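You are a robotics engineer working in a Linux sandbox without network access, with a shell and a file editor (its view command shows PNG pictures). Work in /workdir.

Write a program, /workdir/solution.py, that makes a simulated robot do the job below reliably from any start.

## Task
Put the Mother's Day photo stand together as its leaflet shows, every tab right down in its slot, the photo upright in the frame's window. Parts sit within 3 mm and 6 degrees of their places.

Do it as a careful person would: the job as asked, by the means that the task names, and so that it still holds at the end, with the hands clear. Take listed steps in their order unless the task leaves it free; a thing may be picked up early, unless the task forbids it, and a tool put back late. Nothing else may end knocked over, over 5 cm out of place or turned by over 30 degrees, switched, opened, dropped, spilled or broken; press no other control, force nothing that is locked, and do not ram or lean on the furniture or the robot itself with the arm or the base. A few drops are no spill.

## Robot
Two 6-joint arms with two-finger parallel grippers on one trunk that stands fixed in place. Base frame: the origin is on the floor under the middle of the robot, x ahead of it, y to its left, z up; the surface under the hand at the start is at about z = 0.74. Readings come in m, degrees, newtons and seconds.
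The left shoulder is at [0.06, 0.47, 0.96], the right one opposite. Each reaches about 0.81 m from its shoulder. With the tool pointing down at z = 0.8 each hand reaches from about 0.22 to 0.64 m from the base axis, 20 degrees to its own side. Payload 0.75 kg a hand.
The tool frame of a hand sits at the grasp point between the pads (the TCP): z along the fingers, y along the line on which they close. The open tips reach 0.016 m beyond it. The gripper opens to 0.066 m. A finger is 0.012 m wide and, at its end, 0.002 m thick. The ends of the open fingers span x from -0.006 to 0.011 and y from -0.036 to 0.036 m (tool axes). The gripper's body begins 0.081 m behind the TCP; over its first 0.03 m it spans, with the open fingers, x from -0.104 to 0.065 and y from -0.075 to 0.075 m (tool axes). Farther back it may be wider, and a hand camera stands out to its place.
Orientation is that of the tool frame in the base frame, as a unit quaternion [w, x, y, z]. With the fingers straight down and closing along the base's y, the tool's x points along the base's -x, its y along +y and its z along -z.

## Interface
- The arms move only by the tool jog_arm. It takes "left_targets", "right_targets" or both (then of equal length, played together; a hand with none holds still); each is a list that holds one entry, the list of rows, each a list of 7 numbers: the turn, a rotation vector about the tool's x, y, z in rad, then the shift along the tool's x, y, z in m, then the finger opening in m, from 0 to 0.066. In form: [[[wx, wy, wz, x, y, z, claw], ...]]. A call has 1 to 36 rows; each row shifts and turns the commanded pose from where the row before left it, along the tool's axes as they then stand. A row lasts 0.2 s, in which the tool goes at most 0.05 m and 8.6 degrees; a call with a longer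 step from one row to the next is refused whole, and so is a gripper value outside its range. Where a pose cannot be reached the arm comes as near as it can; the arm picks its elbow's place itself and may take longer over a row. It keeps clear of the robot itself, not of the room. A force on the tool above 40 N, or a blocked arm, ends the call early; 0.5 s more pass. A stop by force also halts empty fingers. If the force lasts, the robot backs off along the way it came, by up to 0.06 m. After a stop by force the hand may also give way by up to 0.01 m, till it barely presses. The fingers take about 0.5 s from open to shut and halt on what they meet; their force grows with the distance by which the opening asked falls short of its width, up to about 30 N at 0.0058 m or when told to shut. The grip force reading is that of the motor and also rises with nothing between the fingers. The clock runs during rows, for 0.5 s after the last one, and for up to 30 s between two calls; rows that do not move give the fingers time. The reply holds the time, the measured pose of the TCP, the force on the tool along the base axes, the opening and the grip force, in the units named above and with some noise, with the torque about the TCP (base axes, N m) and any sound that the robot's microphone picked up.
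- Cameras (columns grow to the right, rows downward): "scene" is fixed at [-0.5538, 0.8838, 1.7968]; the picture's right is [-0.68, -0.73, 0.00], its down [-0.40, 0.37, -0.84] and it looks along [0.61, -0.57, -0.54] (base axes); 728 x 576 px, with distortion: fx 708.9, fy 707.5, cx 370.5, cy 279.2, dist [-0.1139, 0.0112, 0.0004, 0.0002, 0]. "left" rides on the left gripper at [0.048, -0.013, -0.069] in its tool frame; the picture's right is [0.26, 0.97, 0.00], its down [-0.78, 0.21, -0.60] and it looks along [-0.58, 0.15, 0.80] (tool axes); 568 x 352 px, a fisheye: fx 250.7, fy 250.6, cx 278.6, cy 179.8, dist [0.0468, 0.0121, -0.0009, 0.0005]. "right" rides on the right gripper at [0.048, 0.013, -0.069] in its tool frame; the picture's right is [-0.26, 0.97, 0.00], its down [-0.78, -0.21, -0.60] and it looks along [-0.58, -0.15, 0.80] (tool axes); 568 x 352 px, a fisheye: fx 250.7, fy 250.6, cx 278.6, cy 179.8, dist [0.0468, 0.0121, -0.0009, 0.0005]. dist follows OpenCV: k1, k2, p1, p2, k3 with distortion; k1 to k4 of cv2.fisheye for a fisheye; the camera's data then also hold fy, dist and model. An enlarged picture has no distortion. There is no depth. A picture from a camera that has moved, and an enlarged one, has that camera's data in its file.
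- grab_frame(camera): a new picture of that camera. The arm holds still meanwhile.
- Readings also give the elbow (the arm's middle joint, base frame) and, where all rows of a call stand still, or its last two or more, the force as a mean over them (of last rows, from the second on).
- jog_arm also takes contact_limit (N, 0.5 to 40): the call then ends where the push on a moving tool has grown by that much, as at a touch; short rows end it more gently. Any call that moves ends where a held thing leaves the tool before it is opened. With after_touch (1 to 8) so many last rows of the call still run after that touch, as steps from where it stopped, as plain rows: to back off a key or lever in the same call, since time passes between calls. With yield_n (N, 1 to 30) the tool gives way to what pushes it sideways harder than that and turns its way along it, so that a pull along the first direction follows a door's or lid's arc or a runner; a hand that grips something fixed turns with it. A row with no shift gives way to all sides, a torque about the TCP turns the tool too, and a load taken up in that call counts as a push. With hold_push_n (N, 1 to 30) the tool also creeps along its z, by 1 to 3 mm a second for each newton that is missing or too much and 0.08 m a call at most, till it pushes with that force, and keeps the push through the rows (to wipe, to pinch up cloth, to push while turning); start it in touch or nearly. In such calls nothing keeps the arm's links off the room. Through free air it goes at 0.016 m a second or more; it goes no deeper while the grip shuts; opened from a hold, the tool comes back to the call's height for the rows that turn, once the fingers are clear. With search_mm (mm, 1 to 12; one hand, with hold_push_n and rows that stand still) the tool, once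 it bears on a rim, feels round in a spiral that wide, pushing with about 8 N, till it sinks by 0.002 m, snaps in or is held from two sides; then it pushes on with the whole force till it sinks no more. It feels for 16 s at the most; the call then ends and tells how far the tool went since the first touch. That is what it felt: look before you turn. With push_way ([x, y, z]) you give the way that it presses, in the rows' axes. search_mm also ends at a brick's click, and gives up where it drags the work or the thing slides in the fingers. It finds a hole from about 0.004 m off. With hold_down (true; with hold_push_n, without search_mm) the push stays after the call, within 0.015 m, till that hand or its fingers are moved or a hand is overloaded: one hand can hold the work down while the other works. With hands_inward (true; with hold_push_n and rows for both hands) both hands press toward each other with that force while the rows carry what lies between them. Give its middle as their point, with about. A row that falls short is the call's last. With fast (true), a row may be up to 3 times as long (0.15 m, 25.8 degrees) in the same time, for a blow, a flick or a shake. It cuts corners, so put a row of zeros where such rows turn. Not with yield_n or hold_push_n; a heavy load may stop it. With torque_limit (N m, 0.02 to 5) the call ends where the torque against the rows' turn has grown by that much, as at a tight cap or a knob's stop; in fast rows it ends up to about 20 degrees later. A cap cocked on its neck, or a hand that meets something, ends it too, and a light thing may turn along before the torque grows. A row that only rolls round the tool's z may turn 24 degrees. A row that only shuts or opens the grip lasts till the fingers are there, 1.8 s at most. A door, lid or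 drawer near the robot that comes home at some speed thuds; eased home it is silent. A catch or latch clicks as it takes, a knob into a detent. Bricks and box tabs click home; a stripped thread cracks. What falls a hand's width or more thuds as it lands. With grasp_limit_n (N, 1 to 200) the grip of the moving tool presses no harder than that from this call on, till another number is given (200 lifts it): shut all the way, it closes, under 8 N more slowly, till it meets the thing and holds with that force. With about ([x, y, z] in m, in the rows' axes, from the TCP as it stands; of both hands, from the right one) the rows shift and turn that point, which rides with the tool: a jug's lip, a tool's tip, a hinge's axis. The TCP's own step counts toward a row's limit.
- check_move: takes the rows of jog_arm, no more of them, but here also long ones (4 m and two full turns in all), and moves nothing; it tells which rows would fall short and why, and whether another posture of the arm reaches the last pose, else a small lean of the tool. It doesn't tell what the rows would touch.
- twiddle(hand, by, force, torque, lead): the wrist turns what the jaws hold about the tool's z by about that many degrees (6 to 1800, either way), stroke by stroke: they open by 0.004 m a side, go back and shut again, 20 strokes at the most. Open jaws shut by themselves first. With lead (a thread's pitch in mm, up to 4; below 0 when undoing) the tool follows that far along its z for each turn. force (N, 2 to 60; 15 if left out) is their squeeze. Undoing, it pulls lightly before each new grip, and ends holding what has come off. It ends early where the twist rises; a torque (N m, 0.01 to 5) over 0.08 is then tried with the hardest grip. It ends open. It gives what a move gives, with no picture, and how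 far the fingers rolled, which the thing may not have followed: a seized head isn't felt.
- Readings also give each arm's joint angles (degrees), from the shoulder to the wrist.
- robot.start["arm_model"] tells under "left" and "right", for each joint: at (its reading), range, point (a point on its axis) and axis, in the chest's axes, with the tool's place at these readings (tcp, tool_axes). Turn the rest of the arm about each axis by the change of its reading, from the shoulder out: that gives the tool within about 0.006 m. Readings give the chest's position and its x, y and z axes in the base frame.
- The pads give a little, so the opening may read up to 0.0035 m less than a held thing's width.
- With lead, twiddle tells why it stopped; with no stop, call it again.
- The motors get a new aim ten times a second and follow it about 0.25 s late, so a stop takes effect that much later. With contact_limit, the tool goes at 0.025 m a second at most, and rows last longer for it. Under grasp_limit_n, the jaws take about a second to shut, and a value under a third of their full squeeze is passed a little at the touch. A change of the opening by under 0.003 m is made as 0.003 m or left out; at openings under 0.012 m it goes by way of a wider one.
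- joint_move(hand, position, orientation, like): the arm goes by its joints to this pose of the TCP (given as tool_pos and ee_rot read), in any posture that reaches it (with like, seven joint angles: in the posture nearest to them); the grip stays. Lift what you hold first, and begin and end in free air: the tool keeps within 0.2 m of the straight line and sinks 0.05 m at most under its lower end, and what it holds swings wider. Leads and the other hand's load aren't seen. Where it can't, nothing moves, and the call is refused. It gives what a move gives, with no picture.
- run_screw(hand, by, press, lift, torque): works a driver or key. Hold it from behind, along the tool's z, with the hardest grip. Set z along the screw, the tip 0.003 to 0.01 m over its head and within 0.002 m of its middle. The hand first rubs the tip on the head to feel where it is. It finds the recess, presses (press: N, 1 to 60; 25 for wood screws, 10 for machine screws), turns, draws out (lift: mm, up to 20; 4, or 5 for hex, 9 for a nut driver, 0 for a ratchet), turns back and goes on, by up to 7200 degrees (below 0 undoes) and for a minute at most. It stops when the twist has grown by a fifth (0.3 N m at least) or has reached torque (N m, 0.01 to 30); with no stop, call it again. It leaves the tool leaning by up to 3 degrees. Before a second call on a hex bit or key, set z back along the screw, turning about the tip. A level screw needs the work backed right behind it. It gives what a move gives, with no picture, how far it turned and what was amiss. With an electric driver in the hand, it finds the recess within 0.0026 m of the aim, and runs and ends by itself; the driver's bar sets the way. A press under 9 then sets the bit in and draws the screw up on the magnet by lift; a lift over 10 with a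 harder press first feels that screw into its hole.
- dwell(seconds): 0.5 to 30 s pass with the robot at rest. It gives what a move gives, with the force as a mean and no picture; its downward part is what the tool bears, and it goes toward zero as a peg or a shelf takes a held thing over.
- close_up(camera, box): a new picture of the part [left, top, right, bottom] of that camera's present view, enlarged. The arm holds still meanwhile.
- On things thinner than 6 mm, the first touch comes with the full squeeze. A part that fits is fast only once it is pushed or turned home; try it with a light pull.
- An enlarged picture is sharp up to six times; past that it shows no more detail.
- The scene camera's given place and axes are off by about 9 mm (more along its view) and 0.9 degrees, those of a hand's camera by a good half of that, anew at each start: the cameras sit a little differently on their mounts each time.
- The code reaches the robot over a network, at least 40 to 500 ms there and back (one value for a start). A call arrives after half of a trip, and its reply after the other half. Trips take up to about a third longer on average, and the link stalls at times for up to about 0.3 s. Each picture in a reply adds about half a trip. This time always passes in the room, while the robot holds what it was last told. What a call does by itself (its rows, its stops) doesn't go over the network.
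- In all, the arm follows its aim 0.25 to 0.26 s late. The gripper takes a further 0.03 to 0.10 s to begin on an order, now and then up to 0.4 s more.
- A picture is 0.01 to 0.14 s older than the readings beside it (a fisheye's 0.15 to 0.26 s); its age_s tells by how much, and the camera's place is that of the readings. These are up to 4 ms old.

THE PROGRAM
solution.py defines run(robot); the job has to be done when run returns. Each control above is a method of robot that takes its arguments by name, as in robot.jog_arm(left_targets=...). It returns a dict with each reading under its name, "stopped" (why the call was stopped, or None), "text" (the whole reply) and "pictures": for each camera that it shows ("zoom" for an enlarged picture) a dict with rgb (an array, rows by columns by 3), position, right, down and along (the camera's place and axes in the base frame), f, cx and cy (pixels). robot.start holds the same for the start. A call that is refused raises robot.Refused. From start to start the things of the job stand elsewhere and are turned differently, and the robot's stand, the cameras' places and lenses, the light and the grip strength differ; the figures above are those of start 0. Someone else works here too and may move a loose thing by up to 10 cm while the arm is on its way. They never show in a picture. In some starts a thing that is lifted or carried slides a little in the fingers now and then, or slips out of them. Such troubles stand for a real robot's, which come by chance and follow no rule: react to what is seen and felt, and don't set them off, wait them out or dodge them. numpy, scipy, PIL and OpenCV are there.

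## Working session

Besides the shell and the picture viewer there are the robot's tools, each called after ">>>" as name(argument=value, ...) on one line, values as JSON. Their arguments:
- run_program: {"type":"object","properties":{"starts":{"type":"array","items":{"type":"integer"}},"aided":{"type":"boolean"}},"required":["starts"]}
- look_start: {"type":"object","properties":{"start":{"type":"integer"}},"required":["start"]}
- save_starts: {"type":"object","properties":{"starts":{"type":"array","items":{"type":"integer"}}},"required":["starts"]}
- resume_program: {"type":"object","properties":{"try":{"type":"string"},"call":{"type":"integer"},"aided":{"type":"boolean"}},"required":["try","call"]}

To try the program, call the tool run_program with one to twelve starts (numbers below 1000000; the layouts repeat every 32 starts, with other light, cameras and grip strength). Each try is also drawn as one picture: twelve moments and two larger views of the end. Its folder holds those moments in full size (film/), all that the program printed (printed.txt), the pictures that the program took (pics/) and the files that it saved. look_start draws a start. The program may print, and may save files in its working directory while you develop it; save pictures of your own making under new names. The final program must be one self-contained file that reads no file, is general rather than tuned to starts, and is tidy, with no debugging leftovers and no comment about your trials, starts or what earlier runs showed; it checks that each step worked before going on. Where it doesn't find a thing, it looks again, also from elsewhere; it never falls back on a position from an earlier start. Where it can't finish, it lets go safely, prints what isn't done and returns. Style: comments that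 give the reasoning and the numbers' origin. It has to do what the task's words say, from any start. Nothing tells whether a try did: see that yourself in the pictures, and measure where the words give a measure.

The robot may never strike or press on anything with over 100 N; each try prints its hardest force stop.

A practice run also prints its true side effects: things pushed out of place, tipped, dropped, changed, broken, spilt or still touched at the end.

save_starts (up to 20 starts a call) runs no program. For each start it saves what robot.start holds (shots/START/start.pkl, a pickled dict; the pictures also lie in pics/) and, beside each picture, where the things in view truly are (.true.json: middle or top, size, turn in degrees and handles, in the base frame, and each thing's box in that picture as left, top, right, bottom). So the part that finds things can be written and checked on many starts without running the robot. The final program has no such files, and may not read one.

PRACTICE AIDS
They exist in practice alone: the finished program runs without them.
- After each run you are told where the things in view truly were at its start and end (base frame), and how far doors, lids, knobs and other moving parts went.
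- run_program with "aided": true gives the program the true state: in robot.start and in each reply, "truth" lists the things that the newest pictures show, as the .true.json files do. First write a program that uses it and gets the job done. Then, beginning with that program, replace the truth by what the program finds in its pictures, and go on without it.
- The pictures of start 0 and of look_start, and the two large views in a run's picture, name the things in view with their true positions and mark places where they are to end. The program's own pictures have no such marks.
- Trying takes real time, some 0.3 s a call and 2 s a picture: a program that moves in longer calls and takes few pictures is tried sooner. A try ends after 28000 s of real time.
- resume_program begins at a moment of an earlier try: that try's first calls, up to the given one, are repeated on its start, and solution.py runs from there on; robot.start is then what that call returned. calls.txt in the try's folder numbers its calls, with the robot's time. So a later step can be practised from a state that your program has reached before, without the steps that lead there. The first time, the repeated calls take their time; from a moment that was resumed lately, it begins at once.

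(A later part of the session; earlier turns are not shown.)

```bash
cd /workdir && cat src/p0*.py src/p3*.py
```

```text
"""Puts the Mother's Day photo stand together."""
import functools
import itertools

import cv2
import numpy as np
from scipy.optimize import least_squares
from scipy.spatial import ConvexHull
from scipy.spatial.transform import Rotation

MM = 1e-3
DEG = np.pi / 180
X, Y, Z = np.eye(3)


class Trouble(Exception):
    """A step did not go as it should."""


# ---------------------------------------------------------------- poses

def pose(turn=None, at=(0, 0, 0)):
    """A 4x4 pose from a rotation matrix and a position."""
    out = np.eye(4)
    if turn is not None:
        out[:3, :3] = turn
    out[:3, 3] = at
    return out


def shift(by):
    return pose(None, by)


def rot(vector):
    """The rotation matrix of a rotation vector."""
    return cv2.Rodrigues(np.asarray(vector, float))[0]


def rotvec(turn):
    return Rotation.from_matrix(turn[:3, :3]).as_rotvec()


def motion(step):
    """The pose of a step: a rotation vector, then a shift."""
    return pose(rot(step[:3]), step[3:])


def motions(steps):
    """The same for many steps."""
    out = np.tile(np.eye(4), (len(steps), 1, 1))
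    out[:, :3, :3], out[:, :3, 3] = Rotation.from_rotvec(steps[:, :3]).as_matrix(), steps[:, 3:]
    return out


def step_of(frame):
    return np.r_[rotvec(frame), frame[:3, 3]]


def inv(frame):
    return pose(frame[:3, :3].T, -frame[:3, :3].T @ frame[:3, 3])


def apply(frame, points):
    return np.asarray(points) @ frame[:3, :3].T + frame[:3, 3]


def norm(vectors):
    return np.linalg.norm(vectors, axis=-1)


def unit(vectors):
    return vectors / (norm(vectors)[..., None] + 1e-12)


def spread(degrees, mm):
    """The covariance of a step with these standard deviations."""
    return np.diag(np.r_[np.ones(3) * degrees * DEG, np.ones(3) * mm * MM] ** 2)


def adjoint(frame):
    """Takes a small step given in the frame's axes to the axes that the frame is given in."""
    turn = frame[:3, :3]
    return np.block([[turn, np.zeros((3, 3))], [np.cross(frame[:3, 3], turn.T).T, turn]])


# ---------------------------------------------------------------- vision

def tone(rgb):
    """Brightness and two hue ratios as logarithms, so that exposure and colour cast only add to them."""
    red, green, blue = np.moveaxis(np.log(np.asarray(rgb, np.float32) + 10), -1, 0)
    return np.stack([(red + green + blue) / 3, red - green, blue - green], -1)


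TONES = tone(list(COLOURS.values()))


def mismatch(tones, paint):
    """How unlike the paint the tones are, as a sum of squared deviations. Shade changes brightness much
    and hue little."""
    slack = 0.045 + 0.13 * np.abs(TONES[paint]) + 0.04 * (TONES[paint][..., :1] < 4.3)
    slack[..., 0] = 0.6
    return (((tones - TONES[paint]) / slack) ** 2).sum(-1)


class Picture:
    """An image with its lens."""

    def __init__(self, data):
        self.rgb = np.asarray(data['rgb'], np.float32)
        self.focal = np.array([data['f'], data.get('fy', data['f'])])
        self.centre = np.array([data['cx'], data['cy']])
        self.size = np.array(self.rgb.shape[1::-1])
        self.model = data.get('model')
        self.tint = np.zeros(3, np.float32)
        # The lens as a table from the angle off the axis to the radius in the image.
        self.angles = np.linspace(0, 1.5 if self.model != 'radial' else 0.9, 3000)
        self.radii = self.angles if self.model == 'fisheye' else np.tan(self.angles)
        if self.model:
            terms = data['dist'][:4 if self.model == 'fisheye' else 2]
            self.radii = self.radii * np.polyval([*terms[::-1], 1], self.radii ** 2)

    def project(self, points):
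        off = norm(points[..., :2]) + 1e-12
        radius = np.interp(np.arctan2(off, points[..., 2]), self.angles, self.radii, right=50)
        return points[..., :2] * (radius / off)[..., None] * self.focal + self.centre

    def rays(self, pixels):
        flat = (pixels - self.centre) / self.focal
        angle = np.interp(norm(flat), self.radii, self.angles)[..., None]
        return np.concatenate([unit(flat) * np.sin(angle), np.cos(angle)], -1)

    def shows(self, pixels, border=3):
        inside = ((pixels > border) & (pixels < self.size - 1 - border)).all(-1)
        if self.model == 'fisheye':  # black outside a circle of about 280 px
            inside &= norm(pixels - self.centre) < 278 - border
        return inside

    def box_round(self, points):
        """The square for a close-up of the points, or None if they don't show. A sixth of the width is the
        smallest that still adds detail."""
        pixels = self.project(points)
        pixels = pixels[self.shows(pixels)]
        if not len(pixels):
            return None
        half = np.clip(np.ptp(pixels, axis=0).max() / 2 + 8, self.size[0] / 12, 110)
        middle = ((pixels.min(0) + pixels.max(0)) / 2).clip(half, self.size - half)
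        return [int(value) for value in (*(middle - half), *(middle + half))]

    def sample(self, pixels):
        return cv2.remap(self.rgb, pixels.astype(np.float32), None, cv2.INTER_CUBIC,
                         borderMode=cv2.BORDER_REPLICATE).clip(0, 255)

    def grid(self, step):
        return np.stack(np.meshgrid(*[np.arange(step // 2, n, step) for n in self.size]), -1).astype(float)


class View:
    """Pictures from one camera pose, and the robot's own parts as they stood then."""

    def __init__(self, pictures, at, robot_parts=()):
        self.pictures, self.pose, self.robot_parts = pictures, at, list(robot_parts)

    def moved(self, by):
        return View(self.pictures, by @ self.pose,
                    [Body(body.name, body.shape, by @ body.pose) for body in self.robot_parts])

    def cast(self, picture, pixels, bodies):
        return cast(list(bodies) + self.robot_parts, self.pose[:3, 3],
                    picture.rays(pixels.reshape(-1, 2)) @ self.pose[:3, :3].T)

    def balance(self, bodies):
        """Takes each picture's exposure and colour cast from the large, known surfaces."""
        for picture in self.pictures:
            pixels = picture.grid(16)
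            paint = self.cast(picture, pixels, bodies)[1]
            known = np.isin(paint, [PAINT['mat'], PAINT['table']]) & picture.shows(pixels).ravel()
            if known.sum() > 30:
                picture.tint = np.median((tone(picture.sample(pixels)).reshape(-1, 3) - TONES[paint])[known], 0)
            else:
                picture.tint = self.pictures[0].tint


class Edges:
    """The edge points of some bodies that a picture should show, and how well the picture matches each of
    them at every offset across its edge."""

    def __init__(self, view, picture, targets, others, reach, spacing):
        self.view, self.picture, self.reach = view, picture, reach
        self.points, self.along, self.owner = self.outline(targets)
        self.keep(picture.shows(self.pixels()), 'points', 'along', 'owner')
        self.start = self.pixels()
        ahead = picture.project(apply(inv(view.pose), self.points + self.along * 1e-4))
        self.across = unit(ahead - self.start)[:, ::-1] * (1, -1)
        self.paints = np.zeros((len(self.points), 2), int)
        self.score = np.zeros((len(self.points), 2 * reach + 1))
        self.offset = self.score.copy()
        if len(self.points):
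            self.thin_out(spacing)
            self.keep_visible(list(targets) + [body for body in others if body not in targets])
        if len(self.points):
            self.match()

    def keep(self, which, *names):
        for name in names or ('points', 'along', 'owner', 'start', 'across', 'paints', 'score', 'offset'):
            setattr(self, name, getattr(self, name)[which])

    def pixels(self, moved=np.eye(4)):
        return self.picture.project(apply(inv(self.view.pose) @ moved, self.points))

    def outline(self, targets):
        """Silhouette edges, and creases that face the camera."""
        points, along, owner = [], [], []
        for index, body in enumerate(targets):
            at, way, one, two = body.shape.marks.transpose(1, 0, 2)
            sight = apply(inv(body.pose), self.view.pose[:3, 3]) - at
            front = (one * sight).sum(1) > 0, (two * sight).sum(1) > 0
            shown = (front[0] != front[1]) | (front[0] & ((one * two).sum(1) < 0.6))
            points.append(apply(body.pose, at[shown]))
            along.append(way[shown] @ body.pose[:3, :3].T)
            owner += [index] * shown.sum()
        return np.vstack(points), np.vstack(along), np.array(owner, int)

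    def thin_out(self, spacing):
        """One point for each stretch of an edge; edges that coincide in the picture count once."""
        steep = np.abs(self.across[:, 0]) > 0.707
        far = norm(self.points - self.view.pose[:3, 3])
        line = (np.cross(self.points, self.along) * np.sign(self.along @ (3.1, 1.7, 1))[:, None] / (0.5 * MM))
        cells = np.c_[np.where(steep, self.start[:, 1], self.start[:, 0]) // spacing, line.round(), steep]
        order = np.argsort(far)
        self.keep(order[np.unique(cells[order], axis=0, return_index=True)[1]])

    def keep_visible(self, bodies):
        """Looks just past each point on both sides: an edge shows where the two sides differ, nothing hides
        the point, and no other edge runs so close that the two blur into one."""
        steps = np.array([-2.5, -0.6, 0.6, 2.5])[:, None, None]
        depth, paint, normal, _ = (found.reshape(4, len(self.points), *found.shape[1:]) for found in
                                   self.view.cast(self.picture, self.start + steps * self.across, bodies))
        far = norm(self.points - self.view.pose[:3, 3])
        slack = 0.7 * MM + 3 * far / self.picture.focal[0]
        bent = (normal[:-1] * normal[1:]).sum(-1) < 0.6
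        differ = (paint[1] != paint[2]) | bent[1]
        exposed = (depth[1:3].min(0) > far - 3 * slack) & (np.abs(depth[1:3] - far).min(0) < slack)
        alone = (paint[0] == paint[1]) & (paint[2] == paint[3])
        self.paints = paint[1:3].T
        self.keep(differ & exposed & alone)

    def profiles(self):
        """The colours along a line across each edge, averaged over a few pixels along the edge."""
        offsets = np.arange(-self.reach - 3, self.reach + 4)
        line = self.start[:, None] + offsets[:, None] * self.across[:, None]
        ahead = self.across[:, None, ::-1] * (1, -1)
        rgb = np.mean([self.picture.sample(line + step * ahead) for step in (-2, -1, 0, 1, 2)], 0)
        return rgb, self.picture.shows(line[:, 3:-3], 2)

    def match(self):
        rgb, shown = self.profiles()
        slope = norm(rgb[:, 3:-1] - rgb[:, 1:-3])
        contrast = norm(rgb[:, 4:-2] - rgb[:, 2:-4]) / (norm(rgb[:, 3:-3]) + 60)
        tones = tone((rgb[:, 1:] + rgb[:, :-1]) / 2) - self.picture.tint
        score = shown * contrast ** 2 / (contrast ** 2 + 0.05 ** 2)
        for side, paint in zip((tones[:, :-5], tones[:, 5:]), self.paints.T[..., None]):
            score *= np.where(paint > 0, 1 / (1 + (mismatch(side, paint) / 10) ** 2), 0.8)
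        # Only the slope's peaks count; a parabola places them between the pixels.
        before, here, after = slope[:, :-2], slope[:, 1:-1], slope[:, 2:]
        self.score = score * ((here > before) & (here >= after))
        between = (after - before) / (2 * np.maximum(2 * here - before - after, 1e-9))
        self.offset = np.arange(-self.reach, self.reach + 1) + between.clip(-0.5, 0.5)

    def shifts(self, moved):
        return ((self.pixels(moved) - self.start) * self.across).sum(1)

    def slopes(self, frame, step):
        """How far each point has gone across its edge after a step in the frame, and the derivative of that."""
        moves = [frame @ motion(step + nudge) @ inv(frame) for nudge in np.r_[np.zeros((1, 6)), np.eye(6) * 1e-5]]
        shifts = np.array([self.shifts(moved) for moved in moves])
        return shifts[0], (shifts[1:] - shifts[0]).T / 1e-5


class Fit:
    """Finds the rigid motion of some bodies that lays their edges on those in the views.

    The motion is sought as a step in `frame` with the covariance `prior`. Afterwards `moved` is that motion
    in the board's frame, `info` the inverse covariance that the pictures alone give the step, and `share`
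    the part of the expected edge points that was found."""

    def __init__(self, views, targets, others, frame, prior, spacing=7):
        self.views, self.targets, self.others, self.frame = views, targets, others, frame
        self.spacing, self.prior = spacing, prior
        self.step, self.info = np.zeros(6), np.zeros((6, 6))
        self.share, self.count, self.found = 0.0, 0, 0.0
        for doubt, widths in ((1, (3, 2, 1.2)), (0, (1.5, 1, 0.7, 0.7))):
            self.gather(doubt)
            if self.count < 8:
                break
            if doubt:
                self.search()
            for width in widths:
                self.refine(width)

    @property
    def moved(self):
        return self.frame @ motion(self.step) @ inv(self.frame)

    def gather(self, doubt):
        """Collects the edges at the present step, looking as far to their sides as the prior asks."""
        self.origin = self.step.copy()
        targets = [Body(body.name, body.shape, self.moved @ body.pose) for body in self.targets]
        others = [body for body in self.others if body not in self.targets]
        sigma = np.sqrt(np.diag(self.prior))
        self.edges = []
        for view in self.views:
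            nearest = min(self.targets, key=lambda body: norm(body.pose[:3, 3] - view.pose[:3, 3]))
            far = max(norm(nearest.pose[:3, 3] - view.pose[:3, 3]), 0.08)
            lever = min(norm(apply(nearest.pose, nearest.shape.corners) - self.frame[:3, 3]).max() / far, 1)
            angle = 2.5 * np.hypot(sigma[:3].max() * lever, sigma[3:].max() / min(far, 0.2))
            for picture in view.pictures:
                reach = int(min(4 + doubt * angle * picture.focal[0], 70))
                self.edges.append(Edges(view, picture, targets, others, reach, self.spacing))
        self.edges = [edges for edges in self.edges if len(edges.points)]
        self.count = sum(len(edges.points) for edges in self.edges)

    def slopes(self, edges):
        """The edges were gathered at the step `origin`; this is how they lie at the present one."""
        return edges.slopes(self.frame @ motion(self.origin), step_of(inv(motion(self.origin)) @ motion(self.step)))

    def search(self):
        """Draws steps from the prior, keeps those that match best and draws again round them, ever closer.
        This gets past neighbouring edges, at which a mere descent would stop."""
        random = np.random.default_rng(0)
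        stride = self.count // 350 + 1
        slopes = [self.slopes(edges)[1][::stride] for edges in self.edges]
        root = np.linalg.cholesky(self.prior)
        sway = np.vstack(slopes) @ root
        strength, axes = np.linalg.eigh(sway.T @ sway / len(sway))
        draws = random.normal(size=(2500, 6))
        draws[0] = 0
        for width in np.geomspace(max(np.sqrt(strength.sum()) / 3.5, 1.5), 1.2, 7):
            total = 0
            for edges, slope in zip(self.edges, slopes):
                gaps = np.subtract.outer(*[np.arange(edges.score.shape[1])] * 2)
                near = np.exp(-gaps ** 2 * 2 / width ** 2)
                table = np.pad((edges.score[::stride] ** 4 @ near) ** 0.25, ((0, 0), (1, 1)))
                index = (draws @ (slope @ root).T + edges.reach + 1.5).clip(0, table.shape[1] - 1).astype(int)
                total = total + table[np.arange(len(slope)), index].sum(1)
            best = draws[np.argsort((draws ** 2).sum(1) * 0.004 - total / len(sway))[:30]]
            scatter = np.minimum(0.5 * width / np.sqrt(strength + 1e-9), 0.5)
            draws = np.r_[best, best.repeat(25, 0) + random.normal(size=(750, 6)) * scatter @ axes.T]
        self.step = root @ best[0]

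    def refine(self, width):
        """One Gauss-Newton step toward the nearest good edge of each point."""
        info, pull, self.found = np.zeros((6, 6)), np.zeros(6), 0.0
        for edges in self.edges:
            shifts, slope = self.slopes(edges)
            misses = edges.offset - shifts[:, None]
            scale = max(edges.picture.focal[0] / 500, 1)  # the shapes are no finer in a close-up
            weights = edges.score / (1 + (misses / (width * scale)) ** 2) ** 2
            pick = np.arange(len(shifts)), weights.argmax(1)
            edges.miss, edges.weight = misses[pick], weights[pick]
            edges.hit = (np.abs(edges.miss) < 1.2 * scale) & (edges.score[pick] > 0.15)
            # Neighbouring points err alike, so each counts as good to a pixel only.
            info += slope.T * edges.weight @ slope / scale ** 2
            pull += slope.T @ (edges.weight * edges.miss) / scale ** 2
            self.found += edges.hit.sum()
        stiffness = np.linalg.inv(self.prior)
        self.step = self.step + np.linalg.solve(info + stiffness, pull - stiffness @ self.step)
        self.info, self.share = info, self.found / self.count


class Evidence:
    """For each pixel of a picture, how much better each paint explains it than the known bodies do."""

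    def __init__(self, view, picture, bodies):
        self.view, self.picture, self.maps = view, picture, {}
        pixels = picture.grid(4)
        depth, paint = (found.reshape(pixels.shape[:2]) for found in view.cast(picture, pixels, bodies)[:2])
        self.depth = np.where(picture.shows(pixels), depth, 0)
        self.tones = tone(cv2.GaussianBlur(picture.rgb, None, 0.6)) - picture.tint
        self.known = np.full(self.tones.shape[:2], 99, np.float32)
        for index in np.unique(paint):  # near a border, the paint of either side will do
            near = cv2.resize(cv2.dilate(np.uint8(paint == index), np.ones((3, 3))), tuple(picture.size)) > 0
            self.known[near] = np.minimum(self.known[near], mismatch(self.tones[near], index) if index else -1)

    def odds(self, paint):
        """Logarithmic, and bounded both ways, so that no few pixels decide."""
        if paint not in self.maps:
            likely = np.exp(-mismatch(self.tones, paint) / 2) + 0.02
            self.maps[paint] = np.log(likely / (np.exp(-self.known / 2) + 0.02)) * (self.known >= 0) * bool(paint)
        return self.maps[paint]

    def score(self, shape, poses):
        """The mean odds over the shape's skin, for each of its poses."""
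        points, normals, paints = (column[::len(column) // 130 + 1] for column in shape.skin)
        seen = inv(self.view.pose) @ poses
        turns = seen[:, :3, :3].transpose(0, 2, 1)
        points = points @ turns + seen[:, None, :3, 3]
        far = norm(points)
        column, row = (self.picture.project(points) + 0.5).clip(0, self.picture.size - 4).astype(int).transpose(2, 0, 1)
        weight = -((normals @ turns * points).sum(-1) / far).clip(None, 0)
        weight *= far < self.depth[row // 4, column // 4] * 1.03
        return sum((self.odds(paint)[row[:, paints == paint], column[:, paints == paint]]
                    * weight[:, paints == paint]).sum(1) for paint in set(paints)) * 4 / len(paints)


def lattice(xs, ys, z, yaws):
    """Level poses at all pairings of these places (mm) and turns (degrees)."""
    turns = np.array([pose(rot(Z * yaw * DEG)) for yaw in yaws])
    return (np.array([spot(x, y, z) for x in xs for y in ys])[:, None] @ turns).reshape(-1, 4, 4)


def level_spread(degrees, mm):
    """The covariance of a step for something that stays flat on the table."""
    return spread(np.array([0.01, 0.01, degrees]), np.array([mm, mm, 0.01]))


def climb(score, poses, about, doubt):
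    """Keeps the best of some poses, scatters new ones round them by turns about a point, and so on, ever closer."""
    random = np.random.default_rng(0)
    for shrink in np.geomspace(1, 0.15, 8):
        best = poses[np.argsort(-score(poses))[:12]]
        steps = random.normal(size=(len(best) * 25, 6)) * np.sqrt(np.diag(doubt)) * shrink
        poses = np.r_[best, best.repeat(25, 0) @ shift(about) @ motions(steps) @ shift(-about)]
    return poses[score(poses).argmax()]


def find_board(view, parts):
    """The scene camera's view as it stands in the board's frame, or None. The board is found by its colours
    first, and then by its edges."""
    bodies = BOARD + [part for part in parts if part.known]
    poses = lattice(range(320, 650, 15), range(-255, 260, 15), 0, range(-24, 25, 6))
    for _ in range(3):  # each round knows the colour cast better
        evidence = Evidence(view, view.pictures[0], [Body('table', ROOM[0].shape, shift(X * 0.5))])
        guess = poses[sum(evidence.score(body.shape, poses @ body.pose) for body in bodies
                          if body.name in ('base', 'mat', 'frame')).argmax()]
        seen = view.moved(inv(guess))
        seen.balance(bodies + ROOM)
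        fit = Fit([seen], bodies, ROOM, spot(0, 0, MAT_TOP), spread(np.array([1, 1, 3]), 12), spacing=4)
        if fit.share > 0.6:
            return seen.moved(inv(fit.moved))
    return None


def lock_on(view, bodies, doubt):
    """Roughly places a view whose pose is in too much doubt to go by edges: it lays the patches of colour that the
    bodies should show on those in the picture."""
    picture = view.pictures[0]
    pixels = picture.grid(4)
    depth, paint, _, owner = view.cast(picture, pixels, bodies)
    free = picture.shows(pixels) & (owner < len(bodies)).reshape(pixels.shape[:2])
    tones = tone(picture.sample(pixels)) - picture.tint
    liking = np.array([1 / (1 + mismatch(tones, index) / 3) for index in range(len(TONES))])
    liking = (liking - 0.4) * free
    chosen = np.concatenate([some[::len(some) // 150 + 1] for some in
                             (np.flatnonzero(paint == index) for index in range(1, len(TONES)))])
    points = picture.rays(pixels.reshape(-1, 2)[chosen]) * depth[chosen, None]

    def score(poses):
        seen = picture.project(points @ poses[:, :3, :3].transpose(0, 2, 1) + poses[:, None, :3, 3])
        column, row = (seen.clip(0, picture.size - 1) // 4).astype(int).transpose(2, 0, 1)
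        return liking[paint[chosen], row, column].sum(1) / (free[row, column].sum(1) + 50)

    guesses = motions(np.random.default_rng(0).multivariate_normal(np.zeros(6), doubt, 2000))
    best = climb(score, guesses, np.median(points, 0), spread(2, 7))
    return view.moved(view.pose @ inv(best) @ inv(view.pose))


def buried(points):
    """How far the points lie under the mat's or the table's top."""
    over_mat = ((points > MAT.low + 3 * MM) & (points < MAT.high - 3 * MM))[..., :2].all(-1)
    return (np.where(over_mat, MAT_TOP, TABLE_TOP) * MM - points[..., 2]).clip(0)


def sightings(kind, evidence, bodies, places):
    """Poses in which a part of this kind shows, each with a merit. Its main colour is sought over the places
    first; where that shows, the whole part is turned and shifted till its colours and then its edges fit."""
    points, _, paints = kind.shape.skin
    main = np.bincount(paints).argmax()
    heart = points[paints == main].mean(0)
    blob = Shape(slab(0, 0, 12, 12, (2, 14), list(COLOURS)[main]), pitch=4)
    warmth = np.array([seen.score(blob, places) for seen in evidence])
    total, found = warmth.sum(0), []
    # It may lie as it does on a level top, or lean on something in any way.
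    choices = (np.array([pose(rot(Z * yaw * DEG) @ rest[:3, :3]) for rest in kind.rests for yaw in range(0, 360, 4)]),
               motions(np.c_[Rotation.random(500, random_state=0).as_rotvec(), np.zeros((500, 3))]))
    for _ in range(6):
        index = total.argmax()
        if total[index] <= 0:
            break
        place = places[index, :3, 3] + Z * 0.011
        total[norm(places[:, :2, 3] - place[:2]) < 0.025] = 0
        best = [evidence[i] for i in np.argsort([norm(seen.view.pose[:3, 3] - place) for seen in evidence])
                if warmth[i, index]][:7]

        def score(poses):
            corners = kind.shape.corners[::3] @ poses[:, :3, :3].transpose(0, 2, 1) + poses[:, None, :3, 3]
            return (sum(seen.score(kind.shape, poses) for seen in best) / (len(best) + 1)
                    - (buried(corners).max(1) / 0.015) ** 2)

        for turns in choices:
            at = shift(place) @ turns[0] @ shift(-heart)
            for doubt in spread(15, 6), spread(8, 3):  # a thin stem tells the turn only once the place is right
                at = climb(score, np.r_[[at], shift(apply(at, heart)) @ turns @ shift(-heart)], heart, doubt)
            for doubt in spread(6, 2), spread(3, 1):
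                fit = Fit([seen.view for seen in best], [Body('part', kind.shape, at)], bodies, at @ shift(heart),
                          doubt, 3)
                at = fit.moved @ at
            if buried(apply(at, kind.shape.corners)).max() < 4 * MM:
                found.append(((fit.found / (fit.count + 20) - 0.45) * max(score(at[None])[0] + 0.3, 0), at))
            note('  sighting', list(COLOURS)[main], apply(at, kind.middle) / MM, len(best), fit.share, fit.count, score(at[None])[0])  #D
    return found


def find_leaflet(views, bodies):
    """The leaflet as an obstacle. It is sought all along the strip behind the mat; if its edges aren't found,
    it is taken to fill all of that."""
    fits = [Fit(views, [Body('leaflet', LEAFLET, at)], bodies, at, level_spread(5, 18), spacing=5)
            for at in lattice([185], range(-125, 126, 50), TABLE_TOP, (-6, 6))]
    fit = max(fits, key=lambda fit: fit.share)
    places = [fit.moved @ fit.frame] if fit.share > 0.6 else [spot(135, y, TABLE_TOP) for y in (-120, 120)]
    return [Body('leaflet', LEAFLET, at) for at in places]
```

```bash
cd /workdir && cat src/p4*.py src/p5*.py
```

```text
# ---------------------------------------------------------------- arms
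# Link lengths in m, fitted to the joint and tool readings. All joints at zero stretch the arm upward.

UPPER_ARM, FOREARM, WRIST = np.array([0.05955, 0, 0.3]), 0.3, 0.19974
JOINT_AXES = np.array([Z, Y, Y, Z, Y, Z])
JOINT_PLACES = np.array([0 * Z, 0 * Z, UPPER_ARM, FOREARM * Z, 0 * Z, 0 * Z])
# Some degrees inside the joints' ranges, and off the straight elbow and wrist, where the posture could flip.
LOWEST, HIGHEST = np.array([[-110, -70, 28, -170, 10, -171], [110, 68, 165, 170, 121, 171]]) * DEG
GRAIN = np.repeat([0.01 * DEG, 0.1 * MM], 3)  # the robot rounds each row to this


def rings(*sections):
    return Solid([(x, y, z) for z, xs, ys in sections for x in xs for y in ys], 'unknown')


# The robot's own parts in mm, from the task's figures and from each hand's pictures of the other.
FINGER_END = Shape(rings((16, (-2.5, 7.5), (0, 2)), (-29, (-15.5, 20.5), (2.5, 20))), pitch=1.5, margin=0.5)
FINGER_ROOT = Shape(rings((-29, (-15.5, 20.5), (2.5, 20)), (-44, (-27, 32), (3, 26)), (-81, (-27, 32), (0, 26))),
                    pitch=4, margin=3)
PALM = Shape(block((-33, 38), (-75, 75), (-115, -81), 'unknown'), block((-40, 40), (-48, 48), (-215, -115), 'unknown'),
             rings((-135, (-104, -30), (-23, 23)), (-81, (-104, -30), (-23, 23)), (-165, (-50, -30), (-23, 23))),
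             block((35, 65), (-30, 30), (-108, -79), 'unknown'), pitch=6, margin=5)
FORE_LINK = Shape(lathe([(38, -20), (42, 320)], 'unknown', 6), pitch=14, margin=8)
UPPER_LINK = Shape(rings((0, (-35, 35), (-40, 40)), (320, (-25, 80), (-40, 40))), pitch=20, margin=8)
DECK = Shape(block((-250, 177), (-610, 610), (700, 835), 'unknown'), pitch=500, margin=15)


def joint_frames(joints):
    links = [pose(rot(axis * angle), place) for axis, place, angle in zip(JOINT_AXES, JOINT_PLACES, joints)]
    return list(itertools.accumulate(links, np.matmul))


def forward(joints):
    """The tool's pose as seen from the shoulder."""
    return joint_frames(joints)[-1] @ shift(Z * WRIST)


def jacobian(joints, frame):
    """The step, in the frame, that a turn of each joint makes."""
    return np.array([adjoint(inv(frame) @ link)[:, :3] @ axis
                     for link, axis in zip(joint_frames(joints), JOINT_AXES)]).T


def inverse(tools):
    """The joints for any number of tool poses; not a number where the wrist is out of reach."""
    wrist = tools[..., :3, 3] - tools[..., :3, 2] * WRIST
    upper, bend, far = norm(UPPER_ARM), np.arctan2(UPPER_ARM[0], UPPER_ARM[2]), norm(wrist)
    far = np.where((far < upper + FOREARM) & (far > 0.1), far, np.nan)
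    waist = np.arctan2(wrist[..., 1], wrist[..., 0])
    shoulder = (np.arctan2(norm(wrist[..., :2]), wrist[..., 2]) - bend
                - np.arccos((upper ** 2 + far ** 2 - FOREARM ** 2) / (2 * upper * far)))
    elbow = np.arccos((far ** 2 - upper ** 2 - FOREARM ** 2) / (2 * upper * FOREARM)) + bend
    outward, pitch = unit(wrist * (1, 1, 0)), (shoulder + elbow)[..., None]
    forearm = np.stack([outward * np.cos(pitch) - Z * np.sin(pitch), np.cross(Z, outward),
                        outward * np.sin(pitch) + Z * np.cos(pitch)], -2)
    rest = forearm @ tools[..., :3, :3]
    return np.stack([waist, shoulder, elbow, np.arctan2(rest[..., 1, 2], rest[..., 0, 2]),
                     np.arccos(rest[..., 2, 2].clip(-1, 1)), np.arctan2(rest[..., 2, 1], -rest[..., 2, 0])], -1)


def leeway(joints):
    """How far the joints are from their nearest limit; below zero where they can't be taken."""
    return np.nan_to_num(np.minimum(joints - LOWEST, HIGHEST - joints).min(-1), nan=-1)


def camera_pose(picture):
    axes = np.c_[picture['right'], picture['down'], picture['along']]
    return pose(Rotation.from_matrix(axes).as_matrix(), picture['position'])


class Calibration:
    """Where an arm truly is, given its joint readings.

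    Each joint reads some degrees off, and the shoulder and the camera sit some mm from their places. These 18
    errors are fitted to all the poses in which the hand's camera has found itself over the board."""

    DOUBT = np.r_[np.array([2, 1.5, 1.5, 3, 3, 3]) * DEG, [0.5 * DEG] * 3, [5 * MM] * 3,
                  [0.4 * DEG] * 3, np.array([25, 25, 4]) * MM]
    SCATTER = spread(0.08, 0.4)  # what the 18 errors leave unexplained

    def __init__(self, shoulder, lens):
        self.given = shoulder, lens
        self.sights = []
        self.cover = np.diag(self.DOUBT ** 2)
        self.take(np.zeros(18))

    def take(self, errors):
        self.errors, self.offsets = errors, errors[:6]
        self.lens, self.shoulder = self.given[1] @ motion(errors[6:12]), self.given[0] @ motion(errors[12:])

    def tool(self, joints):
        return self.shoulder @ forward(joints + self.offsets)

    def camera(self, joints):
        return self.tool(joints) @ self.lens

    def joints(self, tools):
        return inverse(inv(self.shoulder) @ tools) - self.offsets

    def slopes(self, joints):
        camera = forward(joints + self.offsets) @ self.lens
        return np.c_[jacobian(joints + self.offsets, camera), np.eye(6), adjoint(inv(camera))]

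    def doubt(self, joints):
        """The covariance of the camera's pose."""
        slopes = self.slopes(joints)
        return slopes @ self.cover @ slopes.T + self.SCATTER

    def learn(self, joints, camera, info):
        self.sights.append((joints, camera, np.linalg.solve(np.eye(6) + info @ self.SCATTER, info)))
        for wary in (False, True, True):
            stiffness, pull = np.diag(self.DOUBT ** -2), -self.errors / self.DOUBT ** 2
            for joints, camera, weight in self.sights:
                miss, slopes = step_of(inv(self.camera(joints)) @ camera), self.slopes(joints)
                weighted = slopes.T @ weight / (1 + wary * miss @ weight @ miss / 15)
                stiffness, pull = stiffness + weighted @ slopes, pull + weighted @ miss
            self.cover = np.linalg.inv(stiffness)
            self.take(self.errors + self.cover @ pull)


class Drive:
    """Leads an arm's joints to wanted readings.

    Friction leaves each joint short of its command, the shoulder by some 3 degrees when it lifts. So each
    command is set ahead by the lag expected for the way the joint is going. A Kalman filter learns these lags
    from every free move, along with the commanded pose itself, which the robot doesn't tell."""

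    def __init__(self, robot, side):
        self.robot, self.side = robot, side
        self.place = np.array([0.06, 0.47 if side == 'left' else -0.47, 0.96])
        self.read(robot.start)
        self.command, self.opening, self.ways = forward(self.joints), 0.066, np.zeros(6)
        # Each joint's friction, the sag of shoulder and elbow, and what the present posture adds to both.
        self.lags = np.r_[0.28, 1.35, 0.55, 0.15, 0.22, 0.2, 1.7, 0.45, np.zeros(12)] * DEG
        self.cover = np.diag(np.r_[[0.6 * DEG] * 3, [5 * MM] * 3, self.lags / 5 + 0.03 * DEG] ** 2)
        self.forget_posture()

    def forget_posture(self):
        self.lags[8:] = self.cover[14:] = self.cover[:, 14:] = 0
        self.cover[14:, 14:] = np.diag(np.tile([0.08, 0.2, 0.2, 0.1, 0.1, 0.15], 2) * DEG) ** 2

    def read(self, reply):
        """The joints read to 0.1 degree only, a mm at the tool; the tool's own reading makes them finer."""
        self.reply, self.width, self.squeeze = reply, reply[self.side + '_width'], reply[self.side + '_grip_force']
        self.force = np.array(reply[self.side + '_ft_force'])
        signs = (-1, 1, 1, -1, 1, -1) if self.side == 'left' else 1
        joints = np.delete(reply[self.side + '_joint angles'], 2) * signs * DEG
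        tool = forward(joints)[:3, 3]
        miss = reply[self.side + '_tool_pos'] - self.place - tool
        self.joints = joints + np.linalg.pinv(jacobian(joints, shift(tool))[3:]) @ miss

    @staticmethod
    def lag_terms(joints, ways):
        """How much of each of the lags shows in each joint. Those of shoulder and elbow grow with their load."""
        elbow = np.sin(joints[1] + joints[2])
        shoulder = max(0.6 * np.sin(joints[1] + 0.2) + 0.45 * elbow, 0.1)
        loads = np.diag([1, shoulder, elbow, 1, 1, 1])
        return np.c_[-loads * ways, loads[:, 1:3], -np.diag(ways), np.eye(6)]

    def follow(self, path, scatter):
        """Takes the joints through these readings, a row for each. `scatter` is by how many degrees the lags vary
        after such a move; it is None if the move may end in a touch, and so teaches nothing."""
        aims, last = [], self.joints
        for joints in path:
            self.ways = (self.ways + (joints - last) / (0.04 * DEG)).clip(-1, 1)  # a hair's breadth turns nothing
            aims.append(joints - self.lag_terms(joints, self.ways) @ self.lags)
            last = joints
        self.send([forward(aim) for aim in aims + aims[-1:]])
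        if scatter:
            self.learn(aims[-1], scatter * DEG)

    def send(self, commands):
        rows = []
        for command in commands:
            start, step = self.command, step_of(inv(self.command) @ command)
            count = int(max(norm(step[:3]) / (8 * DEG), norm(step[3:]) / 0.047)) + 1  # a row's limits
            for i in range(count):
                row = (step_of(inv(self.command) @ start @ motion(step * (i + 1) / count)) / GRAIN).round() * GRAIN
                self.command = self.command @ motion(row)
                rows.append([*row.tolist(), self.opening])
        for first in range(0, len(rows), 36):
            self.read(self.robot.jog_arm(**{self.side + '_targets': [rows[first:first + 36]]}))
            if self.reply['stopped']:  # the robot then takes the measured pose as the commanded one
                self.command = forward(self.joints)
                self.cover[:6, :6] += spread(0.5, 5)
                raise Trouble(f"the {self.side} arm stopped: {self.reply['stopped']}")

    def learn(self, aim, scatter):
        to_joints = np.linalg.inv(jacobian(aim, np.eye(4)))
        terms = self.lag_terms(self.joints, self.ways)
        slopes = np.c_[to_joints, terms]
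        noise = to_joints @ spread(0, 0.7) @ to_joints.T + np.eye(6) * scatter ** 2  # it never lands twice alike
        self.cover[:6, :6] += spread(0.005, 0.05)
        gain = self.cover @ slopes.T @ np.linalg.inv(slopes @ self.cover @ slopes.T + noise)
        change = gain @ (self.joints - aim - terms @ self.lags).clip(-2 * DEG, 2 * DEG)
        self.cover -= gain @ slopes @ self.cover
        self.command, self.lags = motion(change[:6]) @ self.command, self.lags + change[6:]

    def relax(self):
        """Takes off any push: each joint's command goes to the middle of its friction."""
        self.ways = np.zeros(6)
        self.follow([self.joints], None)

    def set_fingers(self, opening):
        self.opening = float(min(opening, 0.066))
        self.send([self.command] * 4)


class Arm:
    """One arm: its drive, its calibration, its shape, and the part that it holds."""

    def __init__(self, robot, side, board):
        self.robot, self.side, self.drive = robot, side, Drive(robot, side)
        tool = shift(self.drive.place) @ forward(self.drive.joints)
        self.true = Calibration(inv(board) @ shift(self.drive.place),
                                inv(tool) @ camera_pose(robot.start['pictures'][side]))
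        self.held, self.hold = None, None  # the part, and its pose in the tool's frame

    @property
    def joints(self):
        return self.drive.joints

    @property
    def tool(self):
        return self.true.tool(self.joints)

    def bodies(self, joints=None, opening=None):
        joints = self.joints if joints is None else joints
        frames = [self.true.shoulder @ frame for frame in joint_frames(joints + self.true.offsets)]
        return hand_bodies(frames[5] @ shift(Z * WRIST), self.drive.width if opening is None else opening) + [
            Body('forearm', FORE_LINK, frames[2]), Body('upper arm', UPPER_LINK, frames[1])]

    def loaded(self, joints):
        """The same with the part in the fingers."""
        load = [Body('load', self.held.shape, self.true.tool(joints) @ self.hold)] if self.held else []
        return self.bodies(joints) + load

    def reach(self, tools):
        joints = self.true.joints(tools)
        if np.any(leeway(joints) < -4 * DEG):
            raise Trouble(f'the {self.side} arm does not reach there')
        return joints

    def line(self, *tools, step=0.006):
        """The joints, row by row, along straight lines through these poses of the tool."""
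        stages, last = [], self.tool
        for tool in tools:
            move = step_of(inv(last) @ tool)
            count = int(max(norm(move[3:]), norm(move[:3]) * 0.15) / step) + 1
            stages += [last @ motion(move * (i + 1) / count) for i in range(count)]
            stages += stages[-1:] * 2 * (tool is not tools[-1])  # the arm is late; don't cut the corner
            last = tool
        return self.reach(np.array(stages))

    def glide(self, *tools, step=0.006, touching=False):
        self.drive.follow(self.line(*tools, step=step), None if touching else 0.08)

    def caution(self, joints):
        """How far to keep off things: the arm trails its path, and its calibration may be off."""
        return min(0.012 + 2 * np.sqrt(np.trace(self.true.doubt(joints)[3:, 3:])), 0.05)

    def travel(self, stops):
        """Runs the joints from each of these postures to the next, easing off and in."""
        path = []
        for start, end in zip(stops, stops[1:]):
            count = int(sweep(start, end) / 0.03) + 3
            path += [start + (end - start) * (1 - np.cos(np.pi * (i + 1) / count)) / 2 for i in range(count)]
        self.drive.forget_posture()
        self.drive.follow(path, 0.35)


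def hand_bodies(tool, opening):
    fingers = [tool @ pose(np.diag([side, side, 1]), (FINGERTIP[0] * (1 - side), side * opening / 2, 0))
               for side in (1, -1)]
    return [Body('finger', shape, at) for shape in (FINGER_END, FINGER_ROOT) for at in fingers] + [
        Body('palm', PALM, tool)]


def sweep(start, end):
    """Roughly the longest way that any point of the arm goes between two postures."""
    return norm((end - start) * (0.7, 0.7, 0.5, 0.25, 0.3, 0.2))


def route(arm, goal, obstacles):
    """Postures between which the joints can run straight. If the direct way is blocked, the arm is raised and
    drawn in at either end, by more and more, and at last by steps at random."""
    ends, caution = (arm.joints, goal), arm.caution(goal)
    gaps = [clearance(arm.loaded(end), obstacles, caution) - 2 * MM for end in ends]

    def clear(start, end):
        count = int(sweep(start, end) / 0.012) + 2
        for joints in np.random.default_rng(0).permutation(np.linspace(start, end, count)):
            # Less room will do close to an end that has less.
            need = min(caution, *[gap + sweep(joints, end) / 8 for gap, end in zip(gaps, ends)])
            if clearance(arm.loaded(joints), obstacles, need) < need:
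                return False
        return True

    random = np.random.default_rng(0)
    lifts = [(0, -up, fold, 0, 0, 0) for up, fold in ((8, 0), (12, 12), (18, 0), (25, 20), (35, 5), (45, 45), (60, 35))]
    steps = np.r_[lifts, random.normal((0, -8, 6, 0, 0, 0), (12, 10, 14, 25, 20, 25), (150, 6))
                  * random.uniform(0.2, 1.5, (150, 1))] * DEG
    ways = [[ends[0]]], [[goal]]
    if clear(*ends):
        return list(ends)
    for (index, step), side in itertools.product(enumerate(steps), ways):
        way = side[random.integers(len(side)) if index >= len(lifts) else 0]
        joints = (way[-1] + step).clip(LOWEST, HIGHEST)
        if clear(way[-1], joints):
            side.append(way + [joints])
            if clear(ways[0][-1][-1], ways[1][-1][-1]):
                return ways[0][-1] + ways[1][-1][::-1]
    return None


# ---------------------------------------------------------------- planning

class Station:
    """One end of a pick and put: the part's turn there, the fingers' opening, and the shift that takes the open
    hand clear of everything."""

    def __init__(self, turn, opening, away):
        self.turn, self.opening, self.away = turn, opening, away


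class Leg:
    """One pick and put."""

    def __init__(self, arm, grip, socket, start, end):
        self.arm, self.grip, self.socket, self.start, self.end = arm, grip, socket, start, end


class Plan:
    """The cheapest way to bring a part home: directly, or by way of one or two stops at which it is gripped anew,
    since no one grip or arm serves for every pair of places.

    `costs` holds a cost for each place, turn of the part, grip and arm. At first it tells only of reach. The
    slower check for room is made just for the entries of the cheapest way, till that way holds good."""

    def __init__(self, part, stops, arms, obstacles, later=None):
        """With the obstacles of a `later` time, the part goes to a stop now, and home then."""
        kind = part.kind
        self.kind, self.arms, self.sockets = kind, arms, [None, part.home, *stops]
        self.obstacles = [obstacles, later or obstacles] + [obstacles + (later or [])] * len(stops)
        self.places = np.array([part.pose] + [socket.pose(kind.carry) for socket in self.sockets[1:]])
        self.tools = (self.places[:, None] @ kind.turns)[:, :, None] @ np.array([grip.tool for grip in kind.grips])
        self.costs = np.stack([self.reach_costs(arm) for arm in arms], -1)
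        self.stations = {}
        # A further stop costs about as much as an awkward grip, and one in a slot twice that.
        self.tolls = np.array([0, 0] + [3 if stop.depth else 1.5 for stop in stops])
        self.direct = not later
        self.best = self.costs.min(1).reshape(len(self.places), -1)
        self.links = np.array([(self.best + row).min(1) for row in self.best])
        while True:
            self.cost, entries = self.cheapest()
            unchecked = [entry for entry in entries if entry not in self.stations]
            if not unchecked:
                break
            self.check(min(unchecked))
        self.legs = [Leg(arms[put[3]], kind.grips[put[2]], self.sockets[put[0]], self.stations[pick], self.stations[put])
                     for pick, put in zip(entries[::2], entries[1::2])]

    def reach_costs(self, arm):
        joints = arm.true.joints(np.array([self.tools, shift(Z * self.kind.rise) @ self.tools]))
        room = leeway(joints).min(0)
        outline = np.vstack([apply(body.pose, body.shape.corners) for body in hand_bodies(np.eye(4), 0.02)])
        lowest = (self.tools[..., 2, :3] @ outline.T).min(-1) + self.tools[..., 2, 3]
        cost = (np.exp(-room.clip(0) / (5 * DEG)) + np.exp((30 * DEG - joints[0, ..., 2]) / (18 * DEG))
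                + 10 * self.tools[..., 2, 1] ** 2 + np.array([grip.cost for grip in self.kind.grips]) / 2)
        return np.where((room > 0) & (lowest > TABLE_TOP * MM), cost, np.inf)

    def cheapest(self):
        first, last = self.links[0] + self.tolls, self.links[1] + self.tolls
        first[:2] = last[:2] = np.inf
        single, double = first + self.links[1], first[:, None] + self.links + last
        cost, stops = min((self.links[0, 1] if self.direct else np.inf, ()), (single.min(), (single.argmin(),)),
                          (double.min(), divmod(double.argmin(), len(first))))
        entries = []
        for ends in zip((0, *stops), (*stops, 1)) if np.isfinite(cost) else ():
            grip, arm = divmod(self.best[list(ends)].sum(0).argmin(), len(self.arms))
            entries += [(place, self.costs[place, :, grip, arm].argmin(), grip, arm) for place in ends]
        return cost, entries

    def check(self, entry):
        """Adds the cost of scant room, and chooses the opening that leaves the fingers most on both sides."""
        place, turn, grip, arm = entry
        tool, width, obstacles = self.tools[entry[:3]], self.kind.grips[grip].width, self.obstacles[place]
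        part = [Body('part', self.kind.shape, self.places[place] @ self.kind.turns[turn])]
        room, opening = -1, width
        if clearance(hand_bodies(tool, width + 3 * MM), part + obstacles, 0) >= 0:
            room, opening = max((clearance(hand_bodies(tool, opening), obstacles, (opening - width) / 2), opening)
                                for opening in np.minimum(width + np.array([4, 6, 9, 13]) * MM, 0.066))

        def gap(by, most, bodies):
            joints = self.arms[arm].true.joints(shift(by) @ tool)
            return clearance(self.arms[arm].bodies(joints, opening), bodies, most) if leeway(joints) > 0 else -1

        for rise in np.arange(0, self.kind.rise, 0.012):
            room = gap(Z * rise, room, obstacles) if room > 0 else room
        # The open hand leaves half upward and half backward, in the plane between its fingers.
        for away in np.outer(np.arange(0.012, 0.16, 0.012), unit(Z - tool[:3, 1] * tool[2, 1] - tool[:3, 2])):
            free = gap(away, 0.012, part + obstacles) if room > 0 else room
            room = min(room, free)
            if room <= 0 or (free >= 0.012 and norm(away) > 0.04):
                break
        self.stations[entry] = Station(self.kind.turns[turn], opening, away)
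        self.costs[entry] += 2.5 * np.exp(-room / (1.5 * MM)) if room > 0 else np.inf
        self.best[place] = self.costs[place].min(0).ravel()
        self.links[place] = self.links[:, place] = (self.best + self.best[place]).min(1)


def viewpoints(arm, target, distances, heights, random, count=120):
    """Places from which the arm's camera can look at a point, each with the postures that do it. `heights` is
    the range of degrees above the level. The point is kept 24 degrees over the picture's middle, clear of the
    fingers."""
    height, round_about = random.uniform(*heights, count) * DEG, random.uniform(0, 2 * np.pi, count)
    rolls = random.uniform(0, 1, (count, 1)) + np.arange(0, 360, 20) * DEG
    angles = np.stack(np.broadcast_arrays(round_about[:, None], np.pi / 2 + height[:, None], rolls), -1)
    turns = Rotation.from_euler('ZYZ', angles.reshape(-1, 3)).as_matrix().reshape(count, -1, 3, 3)
    places = target - turns[:, 0, :, 2] * random.uniform(*distances, (count, 1))
    cameras = np.zeros(turns.shape[:2] + (4, 4)) + np.eye(4)
    cameras[..., :3, :3], cameras[..., :3, 3] = turns @ rot(-24 * DEG * X), places[:, None]
    joints = arm.true.joints(cameras @ inv(arm.true.lens))
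    usable = leeway(joints) > 4 * DEG
    return [(place, postures[good]) for place, postures, good in zip(places, joints, usable) if good.any()]


def in_sight(place, points, bodies):
    """Which of the points show from a place."""
    return cast(bodies, place, unit(points - place))[0] > norm(points - place) - 2 * MM


def stops_for(part, parts, obstacles):
    """Where a part can be left for a moment: in an empty slot that fits, or in the open on the mat."""
    spare = {STRUT: [('dress', 90), ('dress', -90)], LETTER_O: [('right', 0)], LETTER_M: [('right', 0)]}
    spare = [slot(parts[0], *place) for place in spare.get(part.kind, [])]
    stops = [stop for stop in spare if all(norm(other.pose[:2, 3] - stop.pose()[:2, 3]) > 0.01 for other in parts)]
    standing = [body for body in obstacles if body.high[2] > (MAT_TOP + 1) * MM]
    points = np.array(list(itertools.product(range(-160, -95, 15), range(-300, 301, 15), [MAT_TOP + 5]))) * MM
    room = np.min([body.shape.distance(apply(inv(body.pose), points)) for body in standing], 0)
    for _ in range(3):
        index = (room.clip(0, 0.065) - np.abs(points[:, 1]) / 10).argmax()
        if room[index] > norm(part.shape.high - part.shape.low) / 2 + 5 * MM:
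            for rest, yaw in itertools.product(part.kind.rests, range(0, 360, 360 if part.kind is HAT else 30)):
                lying = pose(rot(Z * yaw * DEG)) @ rest
                middle = apply(lying, part.kind.middle)
                stops.append(Socket(MAT, shift([*(points[index] - middle)[:2], MAT_TOP * MM]) @ lying))
        room[norm(points - points[index]) < 0.07] = -1
    return stops
```

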